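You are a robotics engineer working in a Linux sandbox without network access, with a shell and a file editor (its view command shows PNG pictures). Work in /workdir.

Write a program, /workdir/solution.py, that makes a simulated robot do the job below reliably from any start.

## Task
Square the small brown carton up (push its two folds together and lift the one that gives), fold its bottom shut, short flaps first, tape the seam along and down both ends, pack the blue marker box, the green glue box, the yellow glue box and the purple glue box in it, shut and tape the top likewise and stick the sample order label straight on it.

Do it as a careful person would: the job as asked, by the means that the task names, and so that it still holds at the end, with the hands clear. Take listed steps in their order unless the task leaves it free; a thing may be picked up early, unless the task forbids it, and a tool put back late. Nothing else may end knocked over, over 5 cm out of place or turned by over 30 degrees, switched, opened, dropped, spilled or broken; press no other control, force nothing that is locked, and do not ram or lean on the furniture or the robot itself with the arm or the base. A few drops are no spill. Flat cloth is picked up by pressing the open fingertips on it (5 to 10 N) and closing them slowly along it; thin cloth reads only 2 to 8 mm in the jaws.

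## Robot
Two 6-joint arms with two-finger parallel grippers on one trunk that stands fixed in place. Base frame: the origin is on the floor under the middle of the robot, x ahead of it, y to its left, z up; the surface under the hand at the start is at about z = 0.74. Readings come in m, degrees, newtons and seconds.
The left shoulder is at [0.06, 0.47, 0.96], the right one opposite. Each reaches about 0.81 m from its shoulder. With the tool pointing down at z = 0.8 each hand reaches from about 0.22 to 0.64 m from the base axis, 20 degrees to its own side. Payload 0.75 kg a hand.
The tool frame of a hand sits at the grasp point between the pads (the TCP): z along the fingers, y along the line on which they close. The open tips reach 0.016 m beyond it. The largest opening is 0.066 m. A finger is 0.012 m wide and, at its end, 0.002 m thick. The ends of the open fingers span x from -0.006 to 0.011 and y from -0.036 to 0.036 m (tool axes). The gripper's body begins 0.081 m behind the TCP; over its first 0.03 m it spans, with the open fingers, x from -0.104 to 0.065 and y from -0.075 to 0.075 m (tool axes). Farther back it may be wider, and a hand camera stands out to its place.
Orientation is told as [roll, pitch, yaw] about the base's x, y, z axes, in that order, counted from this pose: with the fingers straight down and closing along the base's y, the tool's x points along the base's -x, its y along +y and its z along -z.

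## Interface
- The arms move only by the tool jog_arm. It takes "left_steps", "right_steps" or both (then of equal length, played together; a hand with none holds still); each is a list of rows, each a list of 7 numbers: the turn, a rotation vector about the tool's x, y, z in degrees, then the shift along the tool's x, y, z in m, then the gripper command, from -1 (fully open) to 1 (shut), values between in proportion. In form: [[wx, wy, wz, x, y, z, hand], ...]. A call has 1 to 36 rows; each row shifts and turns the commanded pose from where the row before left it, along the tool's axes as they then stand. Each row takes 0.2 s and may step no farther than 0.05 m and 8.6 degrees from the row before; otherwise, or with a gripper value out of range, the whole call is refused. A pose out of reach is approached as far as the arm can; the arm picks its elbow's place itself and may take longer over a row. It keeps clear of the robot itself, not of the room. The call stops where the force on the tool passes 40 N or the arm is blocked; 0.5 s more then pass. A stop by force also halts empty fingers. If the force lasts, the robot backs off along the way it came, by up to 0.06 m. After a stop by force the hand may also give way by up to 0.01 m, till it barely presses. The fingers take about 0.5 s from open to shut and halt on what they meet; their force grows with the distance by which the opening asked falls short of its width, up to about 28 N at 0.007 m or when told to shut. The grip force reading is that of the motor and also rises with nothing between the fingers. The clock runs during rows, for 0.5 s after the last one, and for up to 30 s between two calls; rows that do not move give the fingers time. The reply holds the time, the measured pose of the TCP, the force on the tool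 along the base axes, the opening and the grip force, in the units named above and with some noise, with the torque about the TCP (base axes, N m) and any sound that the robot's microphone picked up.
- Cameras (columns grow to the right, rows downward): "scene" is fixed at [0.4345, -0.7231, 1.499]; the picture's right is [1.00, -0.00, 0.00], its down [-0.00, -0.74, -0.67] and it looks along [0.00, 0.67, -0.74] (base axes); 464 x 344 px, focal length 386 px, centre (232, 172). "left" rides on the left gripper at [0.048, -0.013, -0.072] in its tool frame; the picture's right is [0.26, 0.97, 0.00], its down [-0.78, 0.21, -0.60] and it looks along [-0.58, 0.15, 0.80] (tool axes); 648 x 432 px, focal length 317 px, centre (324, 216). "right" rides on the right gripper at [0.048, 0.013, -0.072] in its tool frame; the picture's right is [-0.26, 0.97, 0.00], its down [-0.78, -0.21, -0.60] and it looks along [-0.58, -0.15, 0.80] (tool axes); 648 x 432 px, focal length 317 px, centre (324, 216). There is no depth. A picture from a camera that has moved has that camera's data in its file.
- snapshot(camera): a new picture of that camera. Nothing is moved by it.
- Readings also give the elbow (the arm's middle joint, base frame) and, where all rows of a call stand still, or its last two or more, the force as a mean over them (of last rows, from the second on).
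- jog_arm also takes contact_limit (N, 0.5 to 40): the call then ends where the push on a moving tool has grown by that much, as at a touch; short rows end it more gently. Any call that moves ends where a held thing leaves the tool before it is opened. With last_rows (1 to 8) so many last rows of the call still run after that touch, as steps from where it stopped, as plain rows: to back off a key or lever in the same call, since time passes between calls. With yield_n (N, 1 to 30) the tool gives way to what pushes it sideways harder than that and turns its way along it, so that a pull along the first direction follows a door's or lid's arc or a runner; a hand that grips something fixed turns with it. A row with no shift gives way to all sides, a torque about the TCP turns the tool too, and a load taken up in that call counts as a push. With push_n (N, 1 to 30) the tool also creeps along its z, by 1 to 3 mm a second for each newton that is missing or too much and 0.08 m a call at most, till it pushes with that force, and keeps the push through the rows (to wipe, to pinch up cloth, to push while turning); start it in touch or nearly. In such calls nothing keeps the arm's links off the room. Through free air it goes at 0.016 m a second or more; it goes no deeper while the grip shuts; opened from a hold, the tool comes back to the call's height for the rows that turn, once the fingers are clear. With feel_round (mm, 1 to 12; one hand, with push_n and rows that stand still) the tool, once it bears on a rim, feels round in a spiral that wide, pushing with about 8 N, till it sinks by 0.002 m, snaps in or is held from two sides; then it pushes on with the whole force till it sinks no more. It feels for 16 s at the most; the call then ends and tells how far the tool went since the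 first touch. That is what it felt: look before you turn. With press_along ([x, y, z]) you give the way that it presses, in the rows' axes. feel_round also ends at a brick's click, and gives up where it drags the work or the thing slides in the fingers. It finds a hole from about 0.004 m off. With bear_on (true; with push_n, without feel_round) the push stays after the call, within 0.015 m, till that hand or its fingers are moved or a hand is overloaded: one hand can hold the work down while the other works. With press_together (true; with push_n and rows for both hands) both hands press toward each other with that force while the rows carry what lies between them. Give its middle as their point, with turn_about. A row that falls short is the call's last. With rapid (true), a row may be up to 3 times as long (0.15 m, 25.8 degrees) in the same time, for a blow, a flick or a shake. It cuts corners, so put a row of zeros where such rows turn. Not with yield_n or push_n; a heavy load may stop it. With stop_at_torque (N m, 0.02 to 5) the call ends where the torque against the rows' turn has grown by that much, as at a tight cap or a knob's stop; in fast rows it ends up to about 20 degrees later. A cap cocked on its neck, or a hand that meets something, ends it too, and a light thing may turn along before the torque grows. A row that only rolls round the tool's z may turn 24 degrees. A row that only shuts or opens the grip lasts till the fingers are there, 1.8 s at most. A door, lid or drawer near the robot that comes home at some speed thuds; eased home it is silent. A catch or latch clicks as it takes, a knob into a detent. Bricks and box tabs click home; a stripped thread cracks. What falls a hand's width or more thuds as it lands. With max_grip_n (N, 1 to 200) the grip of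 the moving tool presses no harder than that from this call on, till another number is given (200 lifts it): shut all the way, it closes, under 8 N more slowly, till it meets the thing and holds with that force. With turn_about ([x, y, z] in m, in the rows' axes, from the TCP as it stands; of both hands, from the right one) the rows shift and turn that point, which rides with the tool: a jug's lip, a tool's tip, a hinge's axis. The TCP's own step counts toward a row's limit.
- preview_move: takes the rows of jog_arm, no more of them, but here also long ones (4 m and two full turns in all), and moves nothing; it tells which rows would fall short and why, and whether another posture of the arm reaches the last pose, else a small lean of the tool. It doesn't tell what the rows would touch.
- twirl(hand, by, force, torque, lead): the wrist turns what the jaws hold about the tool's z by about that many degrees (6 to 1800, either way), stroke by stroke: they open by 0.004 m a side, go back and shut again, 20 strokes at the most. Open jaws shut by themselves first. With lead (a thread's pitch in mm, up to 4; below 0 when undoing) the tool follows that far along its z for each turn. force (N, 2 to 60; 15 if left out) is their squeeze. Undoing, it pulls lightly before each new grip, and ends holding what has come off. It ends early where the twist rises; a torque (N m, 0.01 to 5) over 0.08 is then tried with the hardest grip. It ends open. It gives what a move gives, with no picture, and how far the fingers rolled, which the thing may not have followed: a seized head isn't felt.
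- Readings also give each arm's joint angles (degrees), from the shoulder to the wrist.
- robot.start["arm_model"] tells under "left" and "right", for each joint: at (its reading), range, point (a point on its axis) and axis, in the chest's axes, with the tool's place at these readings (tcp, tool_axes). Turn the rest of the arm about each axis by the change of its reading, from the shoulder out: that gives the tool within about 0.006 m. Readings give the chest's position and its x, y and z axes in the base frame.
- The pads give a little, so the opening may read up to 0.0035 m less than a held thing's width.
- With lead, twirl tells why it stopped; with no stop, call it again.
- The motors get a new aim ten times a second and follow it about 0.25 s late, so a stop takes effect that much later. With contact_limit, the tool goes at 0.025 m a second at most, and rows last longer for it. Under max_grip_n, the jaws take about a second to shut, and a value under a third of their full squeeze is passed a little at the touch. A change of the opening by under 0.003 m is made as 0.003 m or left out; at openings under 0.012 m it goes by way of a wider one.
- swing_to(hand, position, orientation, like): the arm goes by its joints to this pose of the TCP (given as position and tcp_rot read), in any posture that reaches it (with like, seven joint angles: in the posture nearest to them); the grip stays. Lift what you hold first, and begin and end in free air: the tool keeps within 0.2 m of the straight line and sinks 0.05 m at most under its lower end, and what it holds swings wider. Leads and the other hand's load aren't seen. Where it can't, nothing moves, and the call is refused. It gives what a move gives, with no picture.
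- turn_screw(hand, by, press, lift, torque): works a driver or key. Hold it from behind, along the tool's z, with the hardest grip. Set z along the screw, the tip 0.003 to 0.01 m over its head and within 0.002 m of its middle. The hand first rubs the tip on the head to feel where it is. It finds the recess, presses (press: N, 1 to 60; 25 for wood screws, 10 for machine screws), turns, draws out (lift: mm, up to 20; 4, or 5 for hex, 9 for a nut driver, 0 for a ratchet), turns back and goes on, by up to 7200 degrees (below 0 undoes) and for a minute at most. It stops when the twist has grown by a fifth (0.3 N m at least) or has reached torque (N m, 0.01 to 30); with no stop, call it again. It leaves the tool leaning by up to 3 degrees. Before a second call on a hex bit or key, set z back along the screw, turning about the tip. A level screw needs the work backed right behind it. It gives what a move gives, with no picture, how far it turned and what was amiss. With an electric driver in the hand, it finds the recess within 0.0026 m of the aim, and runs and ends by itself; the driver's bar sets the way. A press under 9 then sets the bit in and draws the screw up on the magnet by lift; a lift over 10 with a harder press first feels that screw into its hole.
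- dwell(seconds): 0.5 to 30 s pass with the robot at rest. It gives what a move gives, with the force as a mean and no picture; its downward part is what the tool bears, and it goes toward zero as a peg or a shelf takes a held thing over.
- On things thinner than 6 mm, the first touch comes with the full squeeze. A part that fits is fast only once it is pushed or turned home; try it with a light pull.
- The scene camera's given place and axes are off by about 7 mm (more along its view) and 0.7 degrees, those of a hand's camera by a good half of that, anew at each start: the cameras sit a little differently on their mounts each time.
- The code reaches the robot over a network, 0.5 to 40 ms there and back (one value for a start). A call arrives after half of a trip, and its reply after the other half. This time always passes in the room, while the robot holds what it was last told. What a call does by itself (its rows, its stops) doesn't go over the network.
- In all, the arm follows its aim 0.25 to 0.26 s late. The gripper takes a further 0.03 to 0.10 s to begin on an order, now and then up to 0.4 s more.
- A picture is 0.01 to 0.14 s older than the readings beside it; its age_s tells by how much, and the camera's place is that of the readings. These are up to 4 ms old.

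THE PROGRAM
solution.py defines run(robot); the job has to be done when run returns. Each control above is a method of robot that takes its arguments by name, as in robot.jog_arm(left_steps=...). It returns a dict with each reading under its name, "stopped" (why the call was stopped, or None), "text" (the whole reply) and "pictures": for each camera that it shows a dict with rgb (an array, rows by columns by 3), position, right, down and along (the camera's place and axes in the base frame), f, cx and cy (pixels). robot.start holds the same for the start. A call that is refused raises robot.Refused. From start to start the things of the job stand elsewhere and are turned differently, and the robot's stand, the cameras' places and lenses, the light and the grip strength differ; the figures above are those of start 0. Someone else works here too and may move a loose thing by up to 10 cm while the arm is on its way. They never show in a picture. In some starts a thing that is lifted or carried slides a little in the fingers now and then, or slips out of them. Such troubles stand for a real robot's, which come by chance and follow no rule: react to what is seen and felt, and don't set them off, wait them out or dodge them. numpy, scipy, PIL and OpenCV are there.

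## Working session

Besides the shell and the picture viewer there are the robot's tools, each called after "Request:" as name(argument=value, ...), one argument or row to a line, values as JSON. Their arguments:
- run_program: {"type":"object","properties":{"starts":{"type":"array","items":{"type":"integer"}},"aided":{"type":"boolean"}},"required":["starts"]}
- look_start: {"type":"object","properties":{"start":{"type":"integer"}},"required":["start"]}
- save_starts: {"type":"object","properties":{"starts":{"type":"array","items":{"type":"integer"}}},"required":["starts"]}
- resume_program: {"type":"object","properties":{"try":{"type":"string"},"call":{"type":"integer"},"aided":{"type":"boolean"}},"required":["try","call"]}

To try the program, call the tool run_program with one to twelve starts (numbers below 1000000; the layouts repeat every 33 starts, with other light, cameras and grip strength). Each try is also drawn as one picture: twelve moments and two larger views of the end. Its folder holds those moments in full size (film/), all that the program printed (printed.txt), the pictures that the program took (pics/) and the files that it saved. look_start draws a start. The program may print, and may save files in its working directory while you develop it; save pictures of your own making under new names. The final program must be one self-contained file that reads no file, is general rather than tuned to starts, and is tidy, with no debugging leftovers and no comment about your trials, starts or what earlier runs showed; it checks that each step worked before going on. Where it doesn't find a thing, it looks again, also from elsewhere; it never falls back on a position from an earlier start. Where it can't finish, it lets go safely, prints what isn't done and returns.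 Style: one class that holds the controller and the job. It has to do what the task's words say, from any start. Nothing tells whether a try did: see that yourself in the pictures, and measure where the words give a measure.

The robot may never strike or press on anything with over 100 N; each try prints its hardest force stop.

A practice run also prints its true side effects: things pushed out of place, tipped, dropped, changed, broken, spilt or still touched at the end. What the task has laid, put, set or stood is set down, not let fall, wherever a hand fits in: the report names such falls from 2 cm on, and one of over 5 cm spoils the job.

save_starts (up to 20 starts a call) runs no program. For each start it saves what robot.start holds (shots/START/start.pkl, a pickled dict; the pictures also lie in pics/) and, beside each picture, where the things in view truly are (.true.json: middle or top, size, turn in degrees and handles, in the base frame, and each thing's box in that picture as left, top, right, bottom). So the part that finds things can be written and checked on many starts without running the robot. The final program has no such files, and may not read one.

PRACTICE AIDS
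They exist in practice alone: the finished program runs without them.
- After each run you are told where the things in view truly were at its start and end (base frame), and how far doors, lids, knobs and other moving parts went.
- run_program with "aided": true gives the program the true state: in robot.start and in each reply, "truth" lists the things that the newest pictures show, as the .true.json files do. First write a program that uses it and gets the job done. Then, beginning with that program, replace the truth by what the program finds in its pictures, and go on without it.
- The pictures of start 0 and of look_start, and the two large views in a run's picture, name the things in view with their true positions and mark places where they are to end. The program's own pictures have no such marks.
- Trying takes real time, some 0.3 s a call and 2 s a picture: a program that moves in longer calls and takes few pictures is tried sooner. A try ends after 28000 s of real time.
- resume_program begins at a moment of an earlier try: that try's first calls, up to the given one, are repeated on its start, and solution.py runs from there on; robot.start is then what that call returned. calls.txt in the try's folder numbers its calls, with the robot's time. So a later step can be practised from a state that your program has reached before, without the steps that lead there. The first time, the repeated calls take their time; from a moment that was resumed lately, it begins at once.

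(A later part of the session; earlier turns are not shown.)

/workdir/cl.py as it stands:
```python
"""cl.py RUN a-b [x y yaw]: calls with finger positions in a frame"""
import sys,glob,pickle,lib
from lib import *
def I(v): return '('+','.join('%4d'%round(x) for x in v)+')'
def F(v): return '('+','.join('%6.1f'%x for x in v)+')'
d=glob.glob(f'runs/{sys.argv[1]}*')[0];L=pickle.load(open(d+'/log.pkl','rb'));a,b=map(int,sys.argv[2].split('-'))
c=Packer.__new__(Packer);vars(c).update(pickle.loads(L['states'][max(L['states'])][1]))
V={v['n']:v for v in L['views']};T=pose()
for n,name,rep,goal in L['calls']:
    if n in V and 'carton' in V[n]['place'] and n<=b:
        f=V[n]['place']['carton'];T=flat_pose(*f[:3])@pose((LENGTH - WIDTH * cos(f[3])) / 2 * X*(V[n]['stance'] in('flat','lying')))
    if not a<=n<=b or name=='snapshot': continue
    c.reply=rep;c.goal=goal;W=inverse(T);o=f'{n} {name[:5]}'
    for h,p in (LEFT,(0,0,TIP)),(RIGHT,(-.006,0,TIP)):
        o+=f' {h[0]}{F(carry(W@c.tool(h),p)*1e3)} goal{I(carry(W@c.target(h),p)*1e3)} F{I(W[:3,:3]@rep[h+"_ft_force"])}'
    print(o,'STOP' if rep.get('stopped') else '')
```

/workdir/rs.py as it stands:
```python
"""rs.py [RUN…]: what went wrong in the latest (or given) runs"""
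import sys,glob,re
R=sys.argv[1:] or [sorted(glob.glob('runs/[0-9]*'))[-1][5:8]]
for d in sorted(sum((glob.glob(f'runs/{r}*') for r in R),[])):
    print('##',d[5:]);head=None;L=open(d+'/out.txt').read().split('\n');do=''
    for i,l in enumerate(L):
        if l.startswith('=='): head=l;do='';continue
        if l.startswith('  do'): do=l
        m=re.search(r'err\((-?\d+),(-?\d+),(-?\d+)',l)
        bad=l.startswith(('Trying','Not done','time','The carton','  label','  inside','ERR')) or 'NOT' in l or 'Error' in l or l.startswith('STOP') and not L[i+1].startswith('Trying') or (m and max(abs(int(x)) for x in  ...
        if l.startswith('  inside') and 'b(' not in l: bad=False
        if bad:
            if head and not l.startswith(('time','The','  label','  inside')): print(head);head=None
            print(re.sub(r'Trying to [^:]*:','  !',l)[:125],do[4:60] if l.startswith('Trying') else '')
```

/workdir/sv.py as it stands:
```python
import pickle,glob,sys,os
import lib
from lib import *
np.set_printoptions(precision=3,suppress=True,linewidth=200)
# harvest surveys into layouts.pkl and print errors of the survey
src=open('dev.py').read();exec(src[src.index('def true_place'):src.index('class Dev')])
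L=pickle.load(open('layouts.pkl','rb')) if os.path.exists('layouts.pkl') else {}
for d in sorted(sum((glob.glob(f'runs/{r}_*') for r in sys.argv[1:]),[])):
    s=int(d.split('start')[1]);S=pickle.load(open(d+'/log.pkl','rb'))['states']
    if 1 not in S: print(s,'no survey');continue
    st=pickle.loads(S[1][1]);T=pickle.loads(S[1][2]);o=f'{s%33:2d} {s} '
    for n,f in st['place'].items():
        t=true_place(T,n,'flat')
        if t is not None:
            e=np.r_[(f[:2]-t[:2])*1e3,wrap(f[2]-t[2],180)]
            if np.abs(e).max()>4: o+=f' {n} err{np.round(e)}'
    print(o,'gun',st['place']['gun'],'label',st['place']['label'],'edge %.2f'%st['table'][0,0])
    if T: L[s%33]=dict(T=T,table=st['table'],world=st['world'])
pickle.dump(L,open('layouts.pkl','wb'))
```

Request:
run_program(
  starts=[107,108,110,111],
  aided=true,
)

```text
start 107: the program ran to its end; ended at 917 s after 490 calls; force stops 0; side effects: none; picture: runs/094_start107/film.png
truly, at the start (base frame, m): small brown carton middle [0.48, 0.075, 0.742], turned -90.0 degrees; blue marker box middle [0.575, 0.28, 0.76], turned -1.0 degrees; small brown carton inside top [0.435, 0.075, 0.828], turned -90.0 degrees; green glue box middle [0.538, 0.397, 0.761], turned -121.0 degrees; purple glue box middle [0.355, 0.446, 0.754], turned -113.0 degrees; sample order label middle [0.575, -0.31, 0.815], turned -90.0 degrees; small brown carton back bottom flap middle [0.386, -0.095, 0.752], turned to 0.0 degrees (shut 90.0, open 0.0); small brown carton front bottom flap middle [0.386, 0.075, 0.742], turned to 0.0 degrees (shut 90.0, open 0.0); small brown carton back wall middle [0.48, -0.095, 0.752], turned to 178.0 degrees (shut 90.0, open 0.0); small brown carton left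 bottom flap middle [0.39, 0.11, 0.749], turned to 0.0 degrees (shut 90.0, open 0.0); small brown carton left wall middle [0.48, 0.11, 0.749], turned to 2.0 degrees (shut 90.0, open 0.0); small brown carton back top flap middle [0.574, -0.095, 0.752], turned to 0.0 degrees (shut 90.0, open 0.0); small brown carton left top flap middle [0.57, 0.11, 0.749], turned to 0.0 degrees (shut 90.0, open 0.0); small brown carton front top flap middle [0.574, 0.075, 0.742], turned to 0.0 degrees (shut 90.0, open 0.0); label feeder middle [0.601, -0.31, 0.777], turned -90.0 degrees
truly, at the end (base frame, m): small brown carton middle [0.334, -0.127, 0.792], turned 159.0 degrees; sample order label middle [0.351, -0.084, 0.844], turned -111.0 degrees; blue tape gun middle [0.504, -0.447, 0.769], turned 11.0 degrees; small brown carton front top flap middle [0.35, -0.086, 0.842], turned to 91.1 degrees (shut 90.0, open 0.0); label feeder middle [0.601, -0.31, 0.777], turned -90.0 degrees
truly, parts that move: small brown carton back bottom flap turns from 90 (shut) to 0 (open) degrees: 0 at the start, 0 to 91.1 on the way, 90.3 at the end; small brown carton front bottom flap turns from 90 (shut) to 0 (open) degrees: 0 at the start, -1.1 to 91.1 on the way, 90.3 at the end; small brown carton back wall turns from 90 (shut) to 0 (open) degrees: 178 at the start, 45.8 to 178 on the way, 90.3 at the end; small brown carton left bottom flap turns from 90 (shut) to 0 (open) degrees: 0 at the start, 0 to 172 on the way, 89.8 at the end; small brown carton left wall turns from 90 (shut) to 0 (open) degrees: 2 at the start, 2 to 134.2 on the way, 89.7 at the end; small brown carton back top flap turns from 90 (shut) to 0 (open) degrees: 0 at the start, -39.8 to 91 on the way, 90.9 at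 the end; small brown carton left top flap turns from 90 (shut) to 0 (open) degrees: 0 at the start, -40.2 to 172 on the way, 104.4 at the end; small brown carton front top flap turns from 90 (shut) to 0 (open) degrees: 0 at the start, -39.1 to 91.1 on the way, 91.1 at the end

start 108: the program ran to its end; ended at 786 s after 364 calls; force stops 0; side effects: none; picture: runs/094_start108/film.png
truly, at the start (base frame, m): small brown carton middle [0.38, 0.075, 0.742], turned -90.0 degrees; blue marker box middle [0.521, 0.247, 0.76], turned -169.0 degrees; small brown carton inside top [0.335, 0.075, 0.828], turned -90.0 degrees; green glue box middle [0.562, 0.35, 0.761], turned -173.0 degrees; yellow glue box middle [0.227, 0.336, 0.754], turned -101.0 degrees; purple glue box middle [0.381, 0.401, 0.754], turned 3.0 degrees; sample order label middle [0.475, -0.31, 0.815], turned -90.0 degrees; small brown carton back bottom flap middle [0.286, -0.095, 0.752], turned to 0.0 degrees (shut 90.0, open 0.0); small brown carton back wall middle [0.38, -0.095, 0.752], turned to 178.0 degrees (shut 90.0, open 0.0); small brown carton front bottom flap middle [0.286, 0.075, 0.742], turned to 0.0 degrees (shut 90.0, open 0.0); small brown carton left bottom flap middle [0.29, 0.11, 0.749], turned to 0.0 degrees (shut 90.0, open 0.0); small brown carton left wall middle [0.38, 0.11, 0.749], turned to 2.0 degrees (shut 90.0, open 0.0); small brown carton back top flap middle [0.474, -0.095, 0.752], turned to 0.0 degrees (shut 90.0, open 0.0); small brown carton front top flap middle [0.474, 0.075, 0.742], turned to 0.0 degrees (shut 90.0, open 0.0); small brown carton left top flap middle [0.47, 0.11, 0.749], turned to 0.0 degrees (shut 90.0, open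 0.0); label feeder middle [0.501, -0.31, 0.777], turned -90.0 degrees
truly, at the end (base frame, m): small brown carton middle [0.349, -0.057, 0.792], turned 155.0 degrees; blue marker box middle [0.3, 0.458, 0.76], turned -180.0 degrees; small brown carton inside top [0.386, 0.022, 0.748], turned 155.0 degrees; green glue box middle [0.38, 0.557, 0.761], turned 90.0 degrees; yellow glue box middle [0.227, 0.336, 0.754], turned -101.0 degrees; purple glue box middle [0.298, 0.558, 0.754], turned -90.0 degrees; sample order label middle [0.475, -0.31, 0.815], turned -90.0 degrees; blue tape gun middle [0.396, -0.444, 0.769], turned 11.0 degrees; small brown carton back top flap middle [0.423, 0.117, 0.883], turned to -21.2 degrees (shut 90.0, open 0.0); label feeder middle [0.501, -0.31, 0.777], turned -90.0 degrees; small brown carton front top flap middle [0.343, -0.069, 0.884], turned to -19.0 degrees (shut 90.0, open 0.0); small brown carton right top flap middle [0.259, 0.08, 0.88], turned to -18.8 degrees (shut 90.0, open 0.0)
truly, parts that move: small brown carton back bottom flap turns from 90 (shut) to 0 (open) degrees: 0 at the start, 0 to 90.7 on the way, 90.5 at the end; small brown carton back wall turns from 90 (shut) to 0 (open) degrees: 178 at the start, 47.6 to 178 on the way, 92.3 at the end; small brown carton front bottom flap turns from 90 (shut) to 0 (open) degrees: 0 at the start, -0.5 to 90.7 on the way, 90.5 at the end; small brown carton left bottom flap turns from 90 (shut) to 0 (open) degrees: 0 at the start, -0.1 to 172 on the way, 101.5 at the end; small brown carton left wall turns from 90 (shut) to 0 (open) degrees: 2 at the start, 2 to 132.4 on the way, 87.7 at the end; small brown carton back top flap turns from 90 (shut) to 0 (open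) degrees: 0 at the start, -42.5 to 1.5 on the way, -21.2 at the end; small brown carton front top flap turns from 90 (shut) to 0 (open) degrees: 0 at the start, -38.6 to 4.4 on the way, -19 at the end; small brown carton left top flap turns from 90 (shut) to 0 (open) degrees: 0 at the start, -37.5 to 0 on the way, -18.6 at the end

start 110: the program ran to its end; ended at 1112 s after 620 calls; force stops 0; side effects: none; picture: runs/094_start110/film.png
truly, at the start (base frame, m): small brown carton middle [0.453, 0.017, 0.742], turned -76.0 degrees; blue marker box middle [0.481, 0.221, 0.76], turned -152.0 degrees; small brown carton inside top [0.41, 0.007, 0.828], turned -76.0 degrees; green glue box middle [0.397, 0.38, 0.761], turned 55.0 degrees; yellow glue box middle [0.31, 0.233, 0.754], turned 153.0 degrees; purple glue box middle [0.576, 0.459, 0.754], turned 148.0 degrees; sample order label middle [0.524, -0.334, 0.815], turned -96.0 degrees; small brown carton left bottom flap middle [0.357, 0.03, 0.749], turned to 0.0 degrees (shut 90.0, open 0.0); small brown carton front bottom flap middle [0.362, -0.005, 0.742], turned to 0.0 degrees (shut 90.0, open 0.0); small brown carton back bottom flap middle [0.403, -0.17, 0.752], turned to 0.0 degrees (shut 90.0, open 0.0); small brown carton left wall middle [0.445, 0.051, 0.749], turned to 2.0 degrees (shut 90.0, open 0.0); small brown carton left top flap middle [0.532, 0.073, 0.749], turned to 0.0 degrees (shut 90.0, open 0.0); small brown carton back wall middle [0.494, -0.147, 0.752], turned to 178.0 degrees (shut 90.0, open 0.0); small brown carton front top flap middle [0.544, 0.04, 0.742], turned to 0.0 degrees (shut 90.0, open 0.0); small brown carton back top flap middle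 [0.585, -0.125, 0.752], turned to 0.0 degrees (shut 90.0, open 0.0)
truly, at the end (base frame, m): small brown carton middle [0.342, -0.132, 0.792], turned 159.0 degrees; sample order label middle [0.357, -0.089, 0.845], turned -111.0 degrees; label feeder middle [0.55, -0.339, 0.777], turned -96.0 degrees; blue tape gun middle [0.515, -0.541, 0.769], turned 20.0 degrees; small brown carton front top flap middle [0.358, -0.091, 0.843], turned to 90.7 degrees (shut 90.0, open 0.0)
truly, parts that move: small brown carton left bottom flap turns from 90 (shut) to 0 (open) degrees: 0 at the start, -0.7 to 172 on the way, 89.8 at the end; small brown carton front bottom flap turns from 90 (shut) to 0 (open) degrees: 0 at the start, -1.5 to 90.7 on the way, 90.2 at the end; small brown carton back bottom flap turns from 90 (shut) to 0 (open) degrees: 0 at the start, -1.5 to 90.7 on the way, 90.2 at the end; small brown carton left wall turns from 90 (shut) to 0 (open) degrees: 2 at the start, 2 to 135 on the way, 88.3 at the end; small brown carton left top flap turns from 90 (shut) to 0 (open) degrees: 0 at the start, -41.5 to 172 on the way, 103.6 at the end; small brown carton back wall turns from 90 (shut) to 0 (open) degrees: 178 at the start, 45 to 178 on the way, 91.7 at the end; small brown carton front top flap turns from 90 (shut) to 0 (open) degrees: 0 at the start, -39 to 90.7 on the way, 90.7 at the end; small brown carton back top flap turns from 90 (shut) to 0 (open) degrees: 0 at the start, -42.3 to 90.7 on the way, 90.6 at the end

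start 111: the program ran to its end; ended at 807 s after 440 calls; force stops 0; side effects: none; picture: runs/094_start111/film.png
truly, at the start (base frame, m): small brown carton middle [0.48, 0.025, 0.742], turned -90.0 degrees; blue marker box middle [0.478, 0.425, 0.76], turned -148.0 degrees; small brown carton inside top [0.435, 0.025, 0.828], turned -90.0 degrees; green glue box middle [0.656, 0.23, 0.761], turned -87.0 degrees; yellow glue box middle [0.472, 0.227, 0.754], turned -110.0 degrees; purple glue box middle [0.334, 0.335, 0.754], turned -61.0 degrees; sample order label middle [0.575, -0.36, 0.815], turned -90.0 degrees; small brown carton back bottom flap middle [0.386, -0.145, 0.752], turned to 0.0 degrees (shut 90.0, open 0.0); small brown carton front bottom flap middle [0.386, 0.025, 0.742], turned to 0.0 degrees (shut 90.0, open 0.0); small brown carton left bottom flap middle [0.39, 0.06, 0.749], turned to 0.0 degrees (shut 90.0, open 0.0); small brown carton back wall middle [0.48, -0.145, 0.752], turned to 178.0 degrees (shut 90.0, open 0.0); small brown carton left wall middle [0.48, 0.06, 0.749], turned to 2.0 degrees (shut 90.0, open 0.0); small brown carton back top flap middle [0.574, -0.145, 0.752], turned to 0.0 degrees (shut 90.0, open 0.0); small brown carton front top flap middle [0.574, 0.025, 0.742], turned to 0.0 degrees (shut 90.0, open 0.0); small brown carton left top flap middle [0.57, 0.06, 0.749], turned to 0.0 degrees (shut 90.0, open 0.0)
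truly, at the end (base frame, m): small brown carton middle [0.371, 0.002, 0.792], turned 162.0 degrees; blue marker box middle [0.437, 0.061, 0.795], turned 77.0 degrees; green glue box middle [0.369, 0.063, 0.767], turned -106.0 degrees; yellow glue box middle [0.42, 0.139, 0.761], turned 162.0 degrees; purple glue box middle [0.426, 0.044, 0.761], turned -107.0 degrees; sample order label middle [0.575, -0.36, 0.815], turned -90.0 degrees; small brown carton back top flap middle [0.423, 0.169, 0.886], turned to -1.7 degrees (shut 90.0, open 0.0); blue tape gun middle [0.498, -0.495, 0.769], turned 9.0 degrees; small brown carton back wall middle [0.422, 0.168, 0.792], turned to 91.1 degrees (shut 90.0, open 0.0); label feeder middle [0.601, -0.36, 0.777], turned -90.0 degrees; small brown carton right top flap middle [0.321, 0.11, 0.829], turned to 103.5 degrees (shut 90.0, open 0.0)
truly, parts that move: small brown carton back bottom flap turns from 90 (shut) to 0 (open) degrees: 0 at the start, -0.1 to 90.9 on the way, 90.2 at the end; small brown carton front bottom flap turns from 90 (shut) to 0 (open) degrees: 0 at the start, -0.6 to 90.9 on the way, 90.2 at the end; small brown carton left bottom flap turns from 90 (shut) to 0 (open) degrees: 0 at the start, 0 to 172 on the way, 89.8 at the end; small brown carton back wall turns from 90 (shut) to 0 (open) degrees: 178 at the start, 47 to 178 on the way, 91.1 at the end; small brown carton left wall turns from 90 (shut) to 0 (open) degrees: 2 at the start, 2 to 133 on the way, 88.9 at the end; small brown carton back top flap turns from 90 (shut) to 0 (open) degrees: 0 at the start, -43 to 1.5 on the way, -1.7 at the end; small brown carton front top flap turns from 90 (shut) to 0 (open) degrees: 0 at the start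, -39.2 to 2.8 on the way, -4.5 at the end; small brown carton left top flap turns from 90 (shut) to 0 (open) degrees: 0 at the start, -40.3 to 105.1 on the way, 57.2 at the end
```

```bash
cd /workdir && python3 rs.py && python3 sv.py 094
```

```text
## 094_start107
  inside y(-2,59,23,0,0) p(29,-29,22,-89,9) g(-25,-29,28,-88,10) b(-8,-11,67,-90,10) 
  label (-1,0,0) 0.99 84 
The carton is packed, taped and labelled. 
time 917.4 calls 490 
## 094_start108
== 6 tape the bottom n168 t299
  ! the tape does not take on the far end  stroke [] [0, 0]
== 10 pack the yellow box n285 t543
  ! the yellow is not where it was  carry_off ['left', 25, 25, 12, 0.025] [0]
  ! stopped in row 10 (left hand): the force on the tool changed by as much as was asked; the commanded  carry_off ['left', 25, 25, 12, 0.025] [0]
  ! there is no free way for the arms  action [78, 78] [0, 1]
  ! the arms cannot get at it  action [78, 78] [0, 1]
Not done: pack the yellow box; pack the purple box; pack the green box; pack the blue box; fold the short top flaps; fold the 
time 786.3 calls 364 
## 094_start110
== 2 square the carton up n79 t127
  ! the carton is not square  action [28, -90] [0, 0]
  ! the carton is not square  action [28, -90] [0, 0]
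  inside y(-1,59,21,0,0) p(29,-30,21,89,6) g(-26,-28,28,88,7) b(-6,-9,66,-90,7) 
== 16 tape the top n494 t881
  ! the gun is not where it was  action [50, 0] [0]
  label (1,-2,0) 0.99 86 
The carton is packed, taped and labelled. 
time 1112.0 calls 620 
## 094_start111
  inside y(-2,59,21,0,0) p(31,-29,21,-89,7) g(-27,-29,27,-88,7) b(-5,-10,66,-89,7) 
== 15 fold the long top flaps n362 t691
  ! stopped in row 14 (left hand): the arm was blocked (hand on something outside); the commanded p  action [44] [0, 0]
  ! stopped in row 13 (left hand): the arm was blocked (hand on something outside); the commanded p  action [44] [0, 0]
  ! stopped in row 13 (left hand): the arm was blocked (hand on something outside); the commanded p  action [44] [0, 0]
  ! stopped in row 13 (left hand): the arm was blocked (hand on something outside); the commanded p  action [48] [0, 0]
Not done: fold the long top flaps; tape the top; put the gun back; stick the label on; rub the label down; take the hands awa 
time 806.9 calls 440 
 8 107  gun [ 0.494 -0.447 10.799] label [ 0.575 -0.311 -0.17 ] edge 0.29
 9 108  gun [ 0.393 -0.444 10.789] label [ 0.474 -0.309 -0.02 ] edge 0.19
11 110  purple err[-4.  4.  0.] gun [ 0.51  -0.539 21.621] label [ 0.523 -0.332 -5.569] edge 0.23
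12 111  carton err[-2. -4. -1.] gun err[-6. -3. -1.] label err[-4. -5. -1.] green err[ 2. -5. -0.] gun [ 0.488 -0.499  8.93 ] label [ 0.571 -0.365 -0.559] edge 0.28
```

```bash
cd /workdir && sed -n '/== 14/,$p' runs/094_start111/out.txt | cut -c1-160 | head -30; echo; sed -n '/== 1 /,/== 2/p;/== 6/,/== 7/p;/== 10/,$p' runs/094_start108/out.txt | cut -c1-160; echo; sed -n '/== 2/,/== 3/p;/== 16/,/inspect/p' runs/094_start110/out.txt | cut -c1-150
```

```text
== 14 fold the short top flaps n347 t662
  do action [0, 18] [0, 0]
  conf 350 carton (2,-2,0) 72 1
  see 360 carton  (345,-44,-20,90,-19,99,-23,100) moved(-25,6,0) err(-2,-3,-1) 0.93 246
[362] end B(320,-123,792) y161 t90 BB90 BT-21 FT-19 LT57 LW89 RB90 RT104 
== 15 fold the long top flaps n362 t691
  do action [44] [0, 0]
  conf 365 carton (-1,-2,1) 80 0
STOP 367 stopped in row 14 (left hand): the arm was blocked (hand on something outside); the commanded pose is now the 
Trying to fold the long top flaps: stopped in row 14 (left hand): the arm was blocked (hand on something outside); the commanded p
  see 381 carton  (359,-12,-21,91,-4,99,-4,100) moved(14,31,-1) err(-1,-3,-1) 0.97 306
  do action [44] [0, 0]
  conf 385 carton (0,-1,0) 81 0
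STOP 387 stopped in row 13 (left hand): the arm was blocked (hand on something outside); the commanded pose is now the 
Trying to fold the long top flaps: stopped in row 13 (left hand): the arm was blocked (hand on something outside); the commanded p
  see 401 carton  (371,19,-21,91,-4,99,-2,100) moved(12,31,0) err(-2,-3,-1) 0.99 297
  do action [44] [0, 0]
  conf 405 carton (-1,-2,0) 82 0
STOP 407 stopped in row 13 (left hand): the arm was blocked (hand on something outside); the commanded pose is now the 
Trying to fold the long top flaps: stopped in row 13 (left hand): the arm was blocked (hand on something outside); the commanded p
  see 421 carton  (384,50,-20,91,-4,99,-1,100) moved(13,31,1) err(-1,-3,-1) 0.96 239
  do action [48] [0, 0]
  conf 425 carton (0,-1,0) 88 0
STOP 427 stopped in row 13 (left hand): the arm was blocked (hand on something outside); the commanded pose is now the 
Trying to fold the long top flaps: stopped in row 13 (left hand): the arm was blocked (hand on something outside); the commanded p
[436] end B(371,2,792) y162 t90 FT-4 LB90 LT57 LW89 RT104 
Not done: fold the long top flaps; tape the top; put the gun back; stick the label on; rub the label down; take the hands away
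time 806.9 calls 440

== 1 make room n39 t45
  do carry_off ['left', 0, 10, 0, 0] [0]
  conf 42 purple (-1,0,0) 79 0
  conf 44 purple (-1,0,0) 114 0
  inspect 48 (-2,0,1,0,-1,0) 0.99 126 doubt (8,5,8,5,10,4)
  do land [0.3, 0.56, -90] [0]
  do carry_off ['left', 0, 10, 0, 0] [0]
  conf 54 green (0,-2,0) 77 0
  conf 56 green (-2,-1,0) 107 0
  inspect 60 (-3,0,2,0,-1,0) 0.99 106 doubt (9,5,10,5,12,5)
  do land [0.38, 0.56, -90] [0]
  do carry_off ['left', 0, 10, 0, 0] [0]
  conf 66 blue (-1,-1,0) 83 0
  conf 70 blue (-1,0,0) 115 0
  inspect 74 (-2,0,1,0,-1,0) 0.99 105 doubt (32,5,14,5,12,5)
  do land [0.3, 0.46, 0] [0]
  do slide [-0.04, 0] [0, 0]
  conf 81 carton (0,-1,0) 47 1
  see 89 carton  (373,-10,-100,2,0,0,0,0) moved(3,0,0) err(0,1,0) 0.93 250
[91] end B(388,73,742) y-100 t0 
== 2 square the carton up n91 t163
== 6 tape the bottom n168 t299
  do action [28, 9] [0]
  conf 171 gun (0,1,-1) 123 104
  conf 174 gun (1,4,0) 102 96
  do stroke [] [0, 0]
  inspect 182 (0,0,0,0,-3,0) 0.08 11 doubt (4,1,4,5,8,5)
  inspect 182 (0,0,0,0,6,0) 0.08 14 doubt (4,1,4,5,7,5)
  inspect 182 (0,0,0,0,22,0) 0.52 44 doubt (4,1,4,5,6,5)
  inspect 182 (0,0,0,0,-8,0) 0.09 8 doubt (4,1,4,5,12,5)
  inspect 182 (0,0,0,0,23,0) 0.55 46 doubt (4,1,4,5,6,5)
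  conf 183 carton (0,0,0) 64 4
Trying to tape the bottom: the tape does not take on the far end
  see 201 carton  (363,-41,-18,88,93,100,90,100) moved(-3,3,0) err(-2,2,1) 0.85 163
  do stroke [] [0, 0]
  inspect 206 (0,0,0,0,4,0) 0.05 9 doubt (4,1,4,5,8,5)
  inspect 206 (0,0,0,0,4,0) 0.06 10 doubt (4,1,4,5,7,5)
  inspect 206 (0,0,0,0,21,0) 0.60 56 doubt (4,1,4,5,6,5)
  conf 207 carton (0,0,0) 64 9
    214 heard: rip
    215 heard: rip
    220 heard: rip, rip
    225 heard: rip, rip, rip, rip
    229 heard: rip
    230 heard: rip
    232 heard: snap
  see 236 carton  (361,-40,-18,88,90,100,86,100) moved(-2,1,0) err(-2,2,1) 0.99 184
[238] end B(332,-123,876) y-19 t90 BB91 FB91 LB104 LW88 RB104 
== 7 put the gun down n238 t436
== 10 pack the yellow box n285 t543
  do carry_off ['left', 25, 25, 12, 0.025] [0]
  conf 288 yellow (0,-2,2) 41 15
  conf 291 yellow (-8,9,-6) 36 37
Trying to pack the yellow box: the yellow is not where it was
  see 303 yellow  (229,340,80) moved(2,1,0) err(2,4,1) 0.77 51 0.77 49 upright 5
  do carry_off ['left', 25, 25, 12, 0.025] [0]
  conf 307 yellow (-2,-3,2) 41 16
  conf 311 yellow (-8,5,-10) 36 38
STOP 312 stopped in row 10 (left hand): the force on the tool changed by as much as was asked; the commanded pose now l
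Trying to pack the yellow box: stopped in row 10 (left hand): the force on the tool changed by as much as was asked; the commanded
  see 326 yellow  (228,339,78) moved(0,-1,-2) err(1,3,-1) 0.75 47 0.74 43 upright 5
  do action [78, 78] [0, 1]
Trying to pack the yellow box: there is no free way for the arms
  see 342 carton  (377,30,-27,91,-15,-23,-21,-20) moved(-3,2,0) err(-2,2,0) 0.92 249
  do action [78, 78] [0, 1]
  conf 346 carton (-1,-2,1) 41 7
  see 355 carton  (383,24,-24,91,-14,-22,-20,-21) moved(3,-1,1) err(0,1,1) 0.94 273
Trying to pack the yellow box: the arms cannot get at it
[362] end B(349,-57,792) y155 t90 BT-21 FB90 FT-19 LB102 LT-19 LW88 RT-19 
Not done: pack the yellow box; pack the purple box; pack the green box; pack the blue box; fold the short top flaps; fold the long top flaps; tape the top; put 
time 786.3 calls 364

== 2 square the carton up n79 t127
  do action [28, -90] [0, 0]
  conf 82 carton (0,-1,0) 76 0
  see 107 carton  (436,-53,-99,2,0,0,0,0) moved(-13,-79,0) err(-3,2,0) 1.00 330 0.37 148 flat 4
Trying to square the carton up: the carton is not square
  see 120 carton  (436,-54,-99,2,0,0,0,0) moved(0,-1,0) err(-3,1,0) 0.99 400
  do action [28, -90] [0, 0]
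  conf 124 carton (0,-1,0) 75 1
  see 148 carton  (438,-55,-99,2,0,0,0,0) moved(-9,-68,0) err(-2,2,0) 1.00 319 0.25 97 flat 4
Trying to square the carton up: the carton is not square
  see 161 carton  (438,-55,-99,2,0,0,0,0) moved(0,0,0) err(-2,2,0) 0.99 365
  do carry_off ['left', 0, 10, 0, 0] [0]
  conf 165 blue (-3,-2,0) 84 0
  conf 168 blue (0,0,0) 114 0
  inspect 172 (-1,0,-1,0,-1,0) 0.99 117 doubt (32,4,13,5,11,4)
  do land [0.28, 0.4, -90] [0]
  do carry_off ['left', 0, 10, 0, 0] [0]
  conf 178 green (0,0,0) 76 0
  conf 182 green (0,0,0) 108 0
  inspect 186 (-3,0,0,0,1,0) 0.71 79 doubt (10,5,16,5,24,5)
  do land [0.4, 0.5, -90] [0]
  do slide [-0.04, 0] [0, 0]
  conf 193 carton (0,-2,0) 79 1
  see 201 carton  (397,-32,-91,2,0,0,0,0) moved(7,-2,-1) err(-2,2,-1) 0.99 395
  do action [28, -90] [0, 0]
  conf 205 carton (0,-1,0) 80 0
  see 233 carton  (403,21,-89,89,0,0,1,-1) moved(5,-14,1) err(-2,1,0) 0.96 336
[235] end B(405,21,742) y-89 t0 LW89 
== 3 stand it on its top n235 t387
== 16 tape the top n494 t881
  do action [50, 0] [0]
  conf 497 gun (3,5,0) 182 84
  conf 500 gun (5,4,2) 134 154
Trying to tape the top: the gun is not where it was
  see 511 gun  (513,-538,22) moved(3,2,1) err(-1,2,1) 0.86 198
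  do action [50, 0] [0]
  conf 515 gun (1,2,1) 170 116
  conf 518 gun (2,2,2) 141 149
  do stroke [] [0, 0]
  inspect 525 (0,0,0,0,2,0) 0.78 160 doubt (4,1,4,5,4,5)
== 20 take the hands away n618 t1107
[620] end B(342,-132,792) y159 t90 FT91 
The carton is packed, taped and labelled.
time 1112.0 calls 620
```

```bash
cd /workdir && python3 cl.py 094_start110 83-99 | cut -c1-134; echo; python3 cl.py 094_start110 131-140 | cut -c1-134; echo;  python3 cl.py 094_start110 211-220 | cut -c1-134; python3 ov.py 094_start108 182:held,174:gun,291:yellow 3 .66; cp v/a.png v/b.png;  python3 ov.py 094_start110 525:held,500:gun,497:gun 3 .66; python3 -c "
from PIL import Image;import numpy as np
Image.fromarray(np.vstack([np.array(Image.open(f)) for f in ('v/b.png','v/a.png')])).save('v/a.png')"
```

```text
83 jog_a l(-256.6,  -0.8,   4.6) goal(-256,   0,   5) F(  -2,  -5,   2) r( 181.9,  -1.2,  11.6) goal( 182,   0,  13) F(   1,  -4,   4)
84 jog_a l(-255.8,  -0.2,   3.0) goal(-256,   0,   3) F(  -1,  -5,   3) r( 181.9,  -1.2,  10.2) goal( 182,   0,  11) F(   2,  -3,   3)
85 jog_a l(-255.7,   0.1,   2.2) goal(-256,   0,   1) F(  -1,  -5,   4) r( 181.8,  -0.8,   8.9) goal( 182,   0,   9) F(   3,  -6,   5)
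86 jog_a l(-255.5,   0.6,   2.1) goal(-256,   0,  -1) F(  -2,  -7,   6) r( 181.4,   0.2,   8.8) goal( 182,   0,   7) F(   5,  -7,  10)
87 jog_a l(-256.5,  -0.9,   2.3) goal(-256,   0,   4) F(   1,   6,  -3) r( 181.5,  -0.3,   8.8) goal( 182,   0,   9) F(  -1,   1,  -3)
88 jog_a l(-248.2,  -1.8,   4.0) goal(-249,   0,   6) F(   0,  -1,  -2) r( 181.4,  -0.2,   9.0) goal( 182,   0,   9) F(  -1,   1,  -4)
89 jog_a l(-239.5,  -0.3,   6.0) goal(-240,   0,   6) F(  -2,  -3,   3) r( 181.4,  -0.2,   9.2) goal( 182,   0,   9) F(  -1,   1,  -4)
90 jog_a l(-230.2,  -0.1,   5.3) goal(-231,   0,   6) F(  -2,  -6,   2) r( 181.7,  -0.3,   9.3) goal( 182,   0,   9) F(  -1,   0,  -4)
91 jog_a l(-229.2,   0.2,   4.7) goal(-222,   0,   6) F( -10, -10,   8) r( 181.6,  -0.2,   9.6) goal( 182,   0,   9) F(   0,   2,  -3)
92 jog_a l(-229.2,   0.4,   4.7) goal(-222,   0,   4) F( -11, -11,   9) r( 181.6,  -0.1,   9.8) goal( 182,   0,   9) F(  -1,   1,  -3)
93 jog_a l(-229.2,   0.7,   4.7) goal(-222,   0,   4) F( -12, -10,   9) r( 170.9,  -1.2,  32.4) goal( 170,   0,  34) F(   1,  -2,  -3)
94 jog_a l(-229.1,   1.5,   4.9) goal(-222,   0,   4) F( -11,  -9,  11) r(   4.9,  -1.5, 161.8) goal(   4,   0, 163) F(   4,  -4,  -1)
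95 jog_a l(-229.2,   1.6,   4.9) goal(-222,   0,   4) F( -12,  -9,  11) r(  -1.6,  -0.3, 157.9) goal(  -1,   0, 159) F(   6,  -4,  -1)
96 jog_a l(-185.4,  -1.1, 212.8) goal(-186,   0, 212) F(  -6,  -9,  -4) r(  -7.9,  -1.7, 158.3) goal(  -7,   0, 159) F(   4,  -3,   0)
97 jog_a l(-184.0,  -0.1, 173.1) goal(-186,   0, 172) F(   1,   2,   3) r(  -8.1,  -1.7, 158.4) goal(  -7,   0, 159) F(   3,  -4,   0)
98 jog_a l(-186.6,  -4.2, 156.6) goal(-186,   0, 172) F(  -1,  -1,   1) r(  -8.3,  -1.6, 158.4) goal(  -7,   0, 159) F(   3,  -2,   0)
99 jog_a l(-214.4,  -3.1, 146.7) goal(-212,   0, 166) F(   6,   9,   1) r( -27.8,  -0.9, 160.9) goal( -27,   0, 162) F(   7,  -5,  -1)

131 jog_a l(-242.2,   1.6,   4.7) goal(-231,   0,   6) F( -14, -11,   9) r( 181.5,   0.4,  10.3) goal( 182,   0,  10) F(   2,  -4,  -1
132 jog_a l(-241.7,   4.2,   4.9) goal(-222,   0,   6) F( -21, -16,  13) r( 181.1,   0.8,  10.5) goal( 182,   0,  10) F(   1,  -1,  -2
133 jog_a l(-241.6,   4.5,   4.8) goal(-222,   0,   4) F( -22, -15,  14) r( 181.2,   1.0,  10.6) goal( 182,   0,  10) F(   1,  -2,  -2
134 jog_a l(-241.4,   4.9,   4.8) goal(-222,   0,   4) F( -21, -15,  14) r( 168.8,  -0.5,  33.8) goal( 170,   0,  35) F(   0,   0,  -3
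135 jog_a l(-240.9,   5.7,   4.7) goal(-222,   0,   4) F( -22, -14,  14) r(   4.1,  -2.4, 163.4) goal(   4,   0, 163) F(   5,  -3,  -1
136 jog_a l(-240.8,   5.8,   4.7) goal(-222,   0,   4) F( -22, -14,  14) r(  -0.8,  -2.8, 159.5) goal(  -1,   0, 160) F(   4,  -4,   0
137 jog_a l(-186.2,  -0.7, 210.6) goal(-186,   0, 212) F(  -6, -10,  -4) r(  -6.7,  -2.2, 159.3) goal(  -7,   0, 159) F(   3,  -3,   2
138 jog_a l(-185.3,  -0.1, 168.8) goal(-186,   0, 172) F(   4,   6,   1) r(  -7.0,  -2.2, 159.4) goal(  -7,   0, 159) F(   3,  -2,   1
139 jog_a l(-186.4,  -2.1, 161.9) goal(-186,   0, 172) F(  -2,  -2,   1) r(  -7.2,  -2.0, 159.4) goal(  -7,   0, 159) F(   2,  -3,   0
140 jog_a l(-214.5,  -2.8, 145.1) goal(-212,   0, 166) F(   5,  10,   0) r( -27.9,  -2.9, 162.8) goal( -27,   0, 163) F(   6,  -5,  -1

211 jog_a l(-257.0,   0.2,   2.1) goal(-256,   0,   4) F(   2,   5,  -3) r( 181.8,  -0.6,   8.1) goal( 182,   0,   8) F(   0,  -5,   0
212 jog_a l(-249.3,  -2.6,   3.1) goal(-249,   0,   6) F(   0,  -1,  -3) r( 181.7,  -0.6,   8.3) goal( 182,   0,   8) F(   0,  -3,  -2
213 jog_a l(-239.8,  -1.0,   4.4) goal(-240,   0,   6) F(  -3,  -4,   3) r( 181.6,  -0.6,   8.4) goal( 182,   0,   8) F(   1,  -5,  -1
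214 jog_a l(-231.3,  -2.3,   4.5) goal(-231,   0,   6) F(  -2,  -3,   3) r( 181.2,  -0.5,   8.7) goal( 182,   0,   8) F(   1,  -4,  -2
215 jog_a l(-226.8,  -0.6,   4.5) goal(-222,   0,   6) F(  -8,  -4,   7) r( 182.2,  -0.8,   8.6) goal( 182,   0,   8) F(   3,  -3,  -1
216 jog_a l(-226.1,   0.1,   4.3) goal(-222,   0,   4) F( -12,  -8,  12) r( 182.7,  -0.8,   8.4) goal( 182,   0,   8) F(   5,  -4,  -1
217 jog_a l(-225.8,   1.2,   4.1) goal(-222,   0,   4) F( -14,  -6,  11) r( 181.0,   3.5,  28.5) goal( 170,   0,  33) F(  15,   1,  -4
218 jog_a l(-225.9,   1.5,   4.0) goal(-222,   0,   4) F( -13,  -6,  12) r( 176.2,   3.3,  52.1) goal( 163,   0,  57) F(  15,  -1,  -2
219 jog_a l(-225.8,   1.8,   4.3) goal(-222,   0,   4) F( -14,  -7,  11) r( 168.5,   5.8,  73.3) goal( 155,   0,  76) F(  16,  -1,   2
220 jog_a l(-226.5,   2.1,   2.1) goal(-222,   0,   4) F( -10,  -5,   9) r(   1.8,   4.3, 177.4) goal(   4,   0, 162) F(   4,  -2,  10
```

View /workdir/v/a.png

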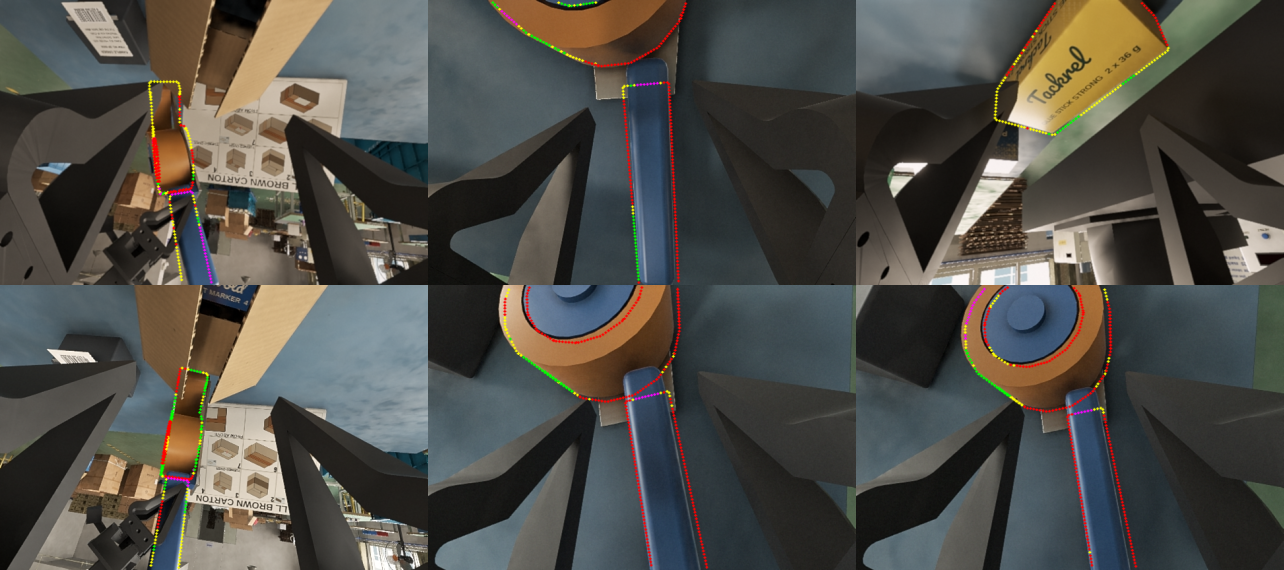

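```bash
cd /workdir && cat dry.py && cat t_li.py | head -40 && sed -n '/^def pointing/,/^def arm_model/p' src/05_math.py
```

```text
"""kinematic dry run of the whole job on layouts; everything goes as foreseen"""
import lib,sys,json,glob,pickle,time,traceback,os
from lib import *
np.set_printoptions(precision=3,suppress=True,linewidth=220)
def layout(s):
    T={}
    for f in glob.glob(f'shots/{s}/pics/*.true.json'):
        for t in json.load(open(f))['things']: T[t['name']]=t
    for f in glob.glob(f'runs/065_start{s}/views.pkl'): T.update(pickle.load(open(f,'rb'))[1])
    if os.path.exists('layouts.pkl'): T.update(pickle.load(open('layouts.pkl','rb')).get(s,{}).get('T',{}))
    return T
from t_v import truth
class D(Packer):
    def __init__(c,s):
        Packer.__init__(c,SimpleNamespace(start={h+k:v for h in HANDS for k,v in(('_tcp_rot',[0,0,0]),('_position',[0,0,0]),('_joint angles',[0]*7),('_finger_gap',0))}))
        c.goal={h:REST for h in HANDS};T=layout(s);c.why={};c.adrift={h:False for h in HANDS};c.moved=[]
        c.mount={h:pose([.048,-.013*SIDE[h],-.072],frame([-.58,.15*SIDE[h],.8],[.26*SIDE[h],.97,0])) for h in HANDS}
        for n in('carton','gun','label',*BOXES):
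            try: f=truth(T,n)
            except (IndexError,KeyError):
                if n!='gun': raise Trouble('no '+n)
                f=np.array([.45,-.58,0])
            if n in('label','gun'): f[2]=wrap(f[2],180)
            c.note(n,np.r_[f,2,0,0,0,0] if n=='carton' else f)
        P=np.vstack([np.vstack(c.world[n]) for n in c.world if n in c.place and n!='gun'])
        dy=np.clip(c.place['carton'][1]+.085,-.1,.12)
        c.home=dict(c.place);c.table=block([P[:,0].min()-.03,-.7,0],[.8,max(P[:,1].max()+.01,.47),1]);c.world['leaflet']=[cuboid(flat_pose(max(.62,c.place['carton'][0]+.25),0,0)@pose(R=ry(35)),(.03,.5,.34),(.01,0,.17))]
        L=pickle.load(open('layouts.pkl','rb')).get(s) if os.path.exists('layouts.pkl') else None
        if os.path.exists(f'/tmp/sv{s}.pkl'): L=pickle.load(open(f'/tmp/sv{s}.pkl','rb'))
        if L: c.table=L['table'];c.world['leaflet']=L['world']['leaflet']
    def survey(c): pass
    def call(c,*a,**k): pass
    def expect(c,good,t):
        if 'no room' in t and not good: raise Trouble(t)
    def tool(c,h): return c.target(h)
    def confirm(c,*a): pass
    def inspect(c,*a,**k): pass
    def find_label(c): c.park(RIGHT);return np.zeros(3)
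    def look_inside(c,n): c.gap[LEFT]=OPEN;c.travel({LEFT:c.vantage(LEFT,c.rim()[:3,3],np.array([-.02,.03,.33]))})
    def picture(c,h): pass
    def align_scene(c): pass
    def feel_table(c): pass
    def recognise(c,*a): return True
    def slide(c,g):
        if not c.rehearsal: c.moved.append('slide'+c.title[:9]+str(np.round(g,3)))
        Packer.slide(c,g)
    def put_aside(c,n):
        if c.rehearsal: return Packer.put_aside(c,n)
        WHY.clear();c.moved.append('?'+n[0]+str(np.round(c.place[n],2)));Packer.put_aside(c,n);c.moved.pop();c.moved.append(n[0])
    def play(c,paths,hold=1,gaps=None,pushes=None,**o):
        if c.rehearsal: return c.imagine(paths,gaps or {})
        c.gap.update(gaps or {})
        for h in paths: c.goal[h]=paths[h][-1]
    def joints(c,h): return getattr(c,'goal',{h:REST})[h]
    def imagine(c,paths,gaps):
        try: Packer.imagine(c,paths,gaps)
        except Trouble as e:
            x=''
            for h in paths:
                q=np.array(paths[h])
                if h in str(e) and 'limits' in str(e): x='torque' if c.strength(h,q).min()<0 else str(np.round(q[np.minimum(leeway(q)-2.5,np.abs(q[:,4])-10).argmin()]))
                if h in str(e) and 'touch' in str(e):
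                    ce,r=c.body(h,q);x=str({n:(float(round(d.min(),3)),int(d.min(0).argmin())-len(r)) for n in c.world if n not in c.touching for d in [distance(ce,c.world[n])-r] if d.min()<.001})
            raise Trouble(str(e)+' '+x)
    def feasible(c,action,*v):
        def a(*v):
            try: action(*v)
            except Trouble as e:
                tb=[f for f in traceback.extract_tb(e.__traceback__) if f.filename.endswith('lib.py') and f.name not in('move','reach','travel','play','imagine','shift','perform','park','grip','press','insist')]
                if 'cannot get at' not in str(e): WHY.append((tb[-1].lineno if tb else 0,str(e),v,dict(c.flip)))
                raise
        return Packer.feasible(c,a,*v)
WHY=[]
SRC=open('lib.py').read().split('\n')
def go(s,verbose=6,start=None,stop=None):
    t0=time.time()
    try: c=D(s)
    except Trouble as e: return f'{s} {e}'
    o=f'{s:2d} '
    for title,step in c.steps().items():
        WHY.clear();c.title=title
        try: step()
        except Trouble as e:
            o+=f'{c.moved} FAIL {title}: {e}';seen=set()
            for l,w,v,fl in sorted(WHY,key=lambda w:-w[0]):
                if (l,w[:22]) not in seen and len(seen)<verbose: seen.add((l,w[:22]));o+=f'\n      {SRC[l-1].strip()[:70]} | {w} {list(fl.values())}'
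            return o
        if title in('make room','fold the short bottom flaps','fold the short top flaps'): o+='%.2f,%.2f,%.0f '%tuple(c.place['carton'][:3])
    return o+' '.join(c.moved)+' ok %.0fs'%(time.time()-t0)
if __name__=='__main__':
    from multiprocessing import Pool
    S=[int(a) for a in sys.argv[1:]] or range(33)
    with Pool(2) as p:
        ok=[]
        for o in p.imap(partial(go,verbose=6 if len(S)<4 else 2),S):
            if ' ok ' in o and len(S)>8 and 'slide' not in o: ok.append(o[:2]+'/'+o.split()[-1])
            else: print(o,flush=True)
        print('ok',*ok)
from ov import *
for r in sys.argv[1:]:
  for d in sorted(glob.glob(f'runs/{r}*')):
    L,V=load(d[5:]);o=d[5:]
    for k,name in enumerate(BOXES,10):
        W=[v for v in V.values() if v.step==k and v.hand==LEFT]
        if not W: continue
        view=W[-1];rim=carton_pose('upright',view.place['carton'])@pose(HEIGHT/2*Z);top=.005+PACKING[name][0][2]+BOXES[name][2]
        points = level(TABLE + top)
        inside = distance(points, [cuboid(rim, (LENGTH, WIDTH, 1))]) == 0
        cast = np.median(sample(view.rgb, project(view, points))[inside], axis=0) / view.white
        view.white, view.odds = view.white * np.sqrt(cast / cast.mean()), {}
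        along = carry(inverse(rim), points[inside & (overhead([view], name, TABLE + top) > .2)])[:, 0]
        o+=f' {name[0]} {len(along)} {np.round(np.percentile(along,[3,97])*1e3)} lim {1e3*(.122 - np.sqrt(.084 ** 2 - (.099 - top) ** 2)):.0f}' if len(along) else ' none'
    print(o)
def pointing(way, tilt):
    """The tool's axes when it points down, tilted toward a level direction, with the camera underneath."""
    return frame(way * sin(tilt) - Z * cos(tilt), -way * cos(tilt) - Z * sin(tilt))


def tips(p, R):
    """The tool's pose with the ends of its fingers at a point."""
    return pose(p - R[:, 2] * TIP, R)


def corner(p, R):
    """The tool's pose with the front corners of its fingers at a point."""
    return tips(p + R[:, 0] * .006, R)


# ---- The arms


def arm_model(hand, errors=np.zeros(18)):
```

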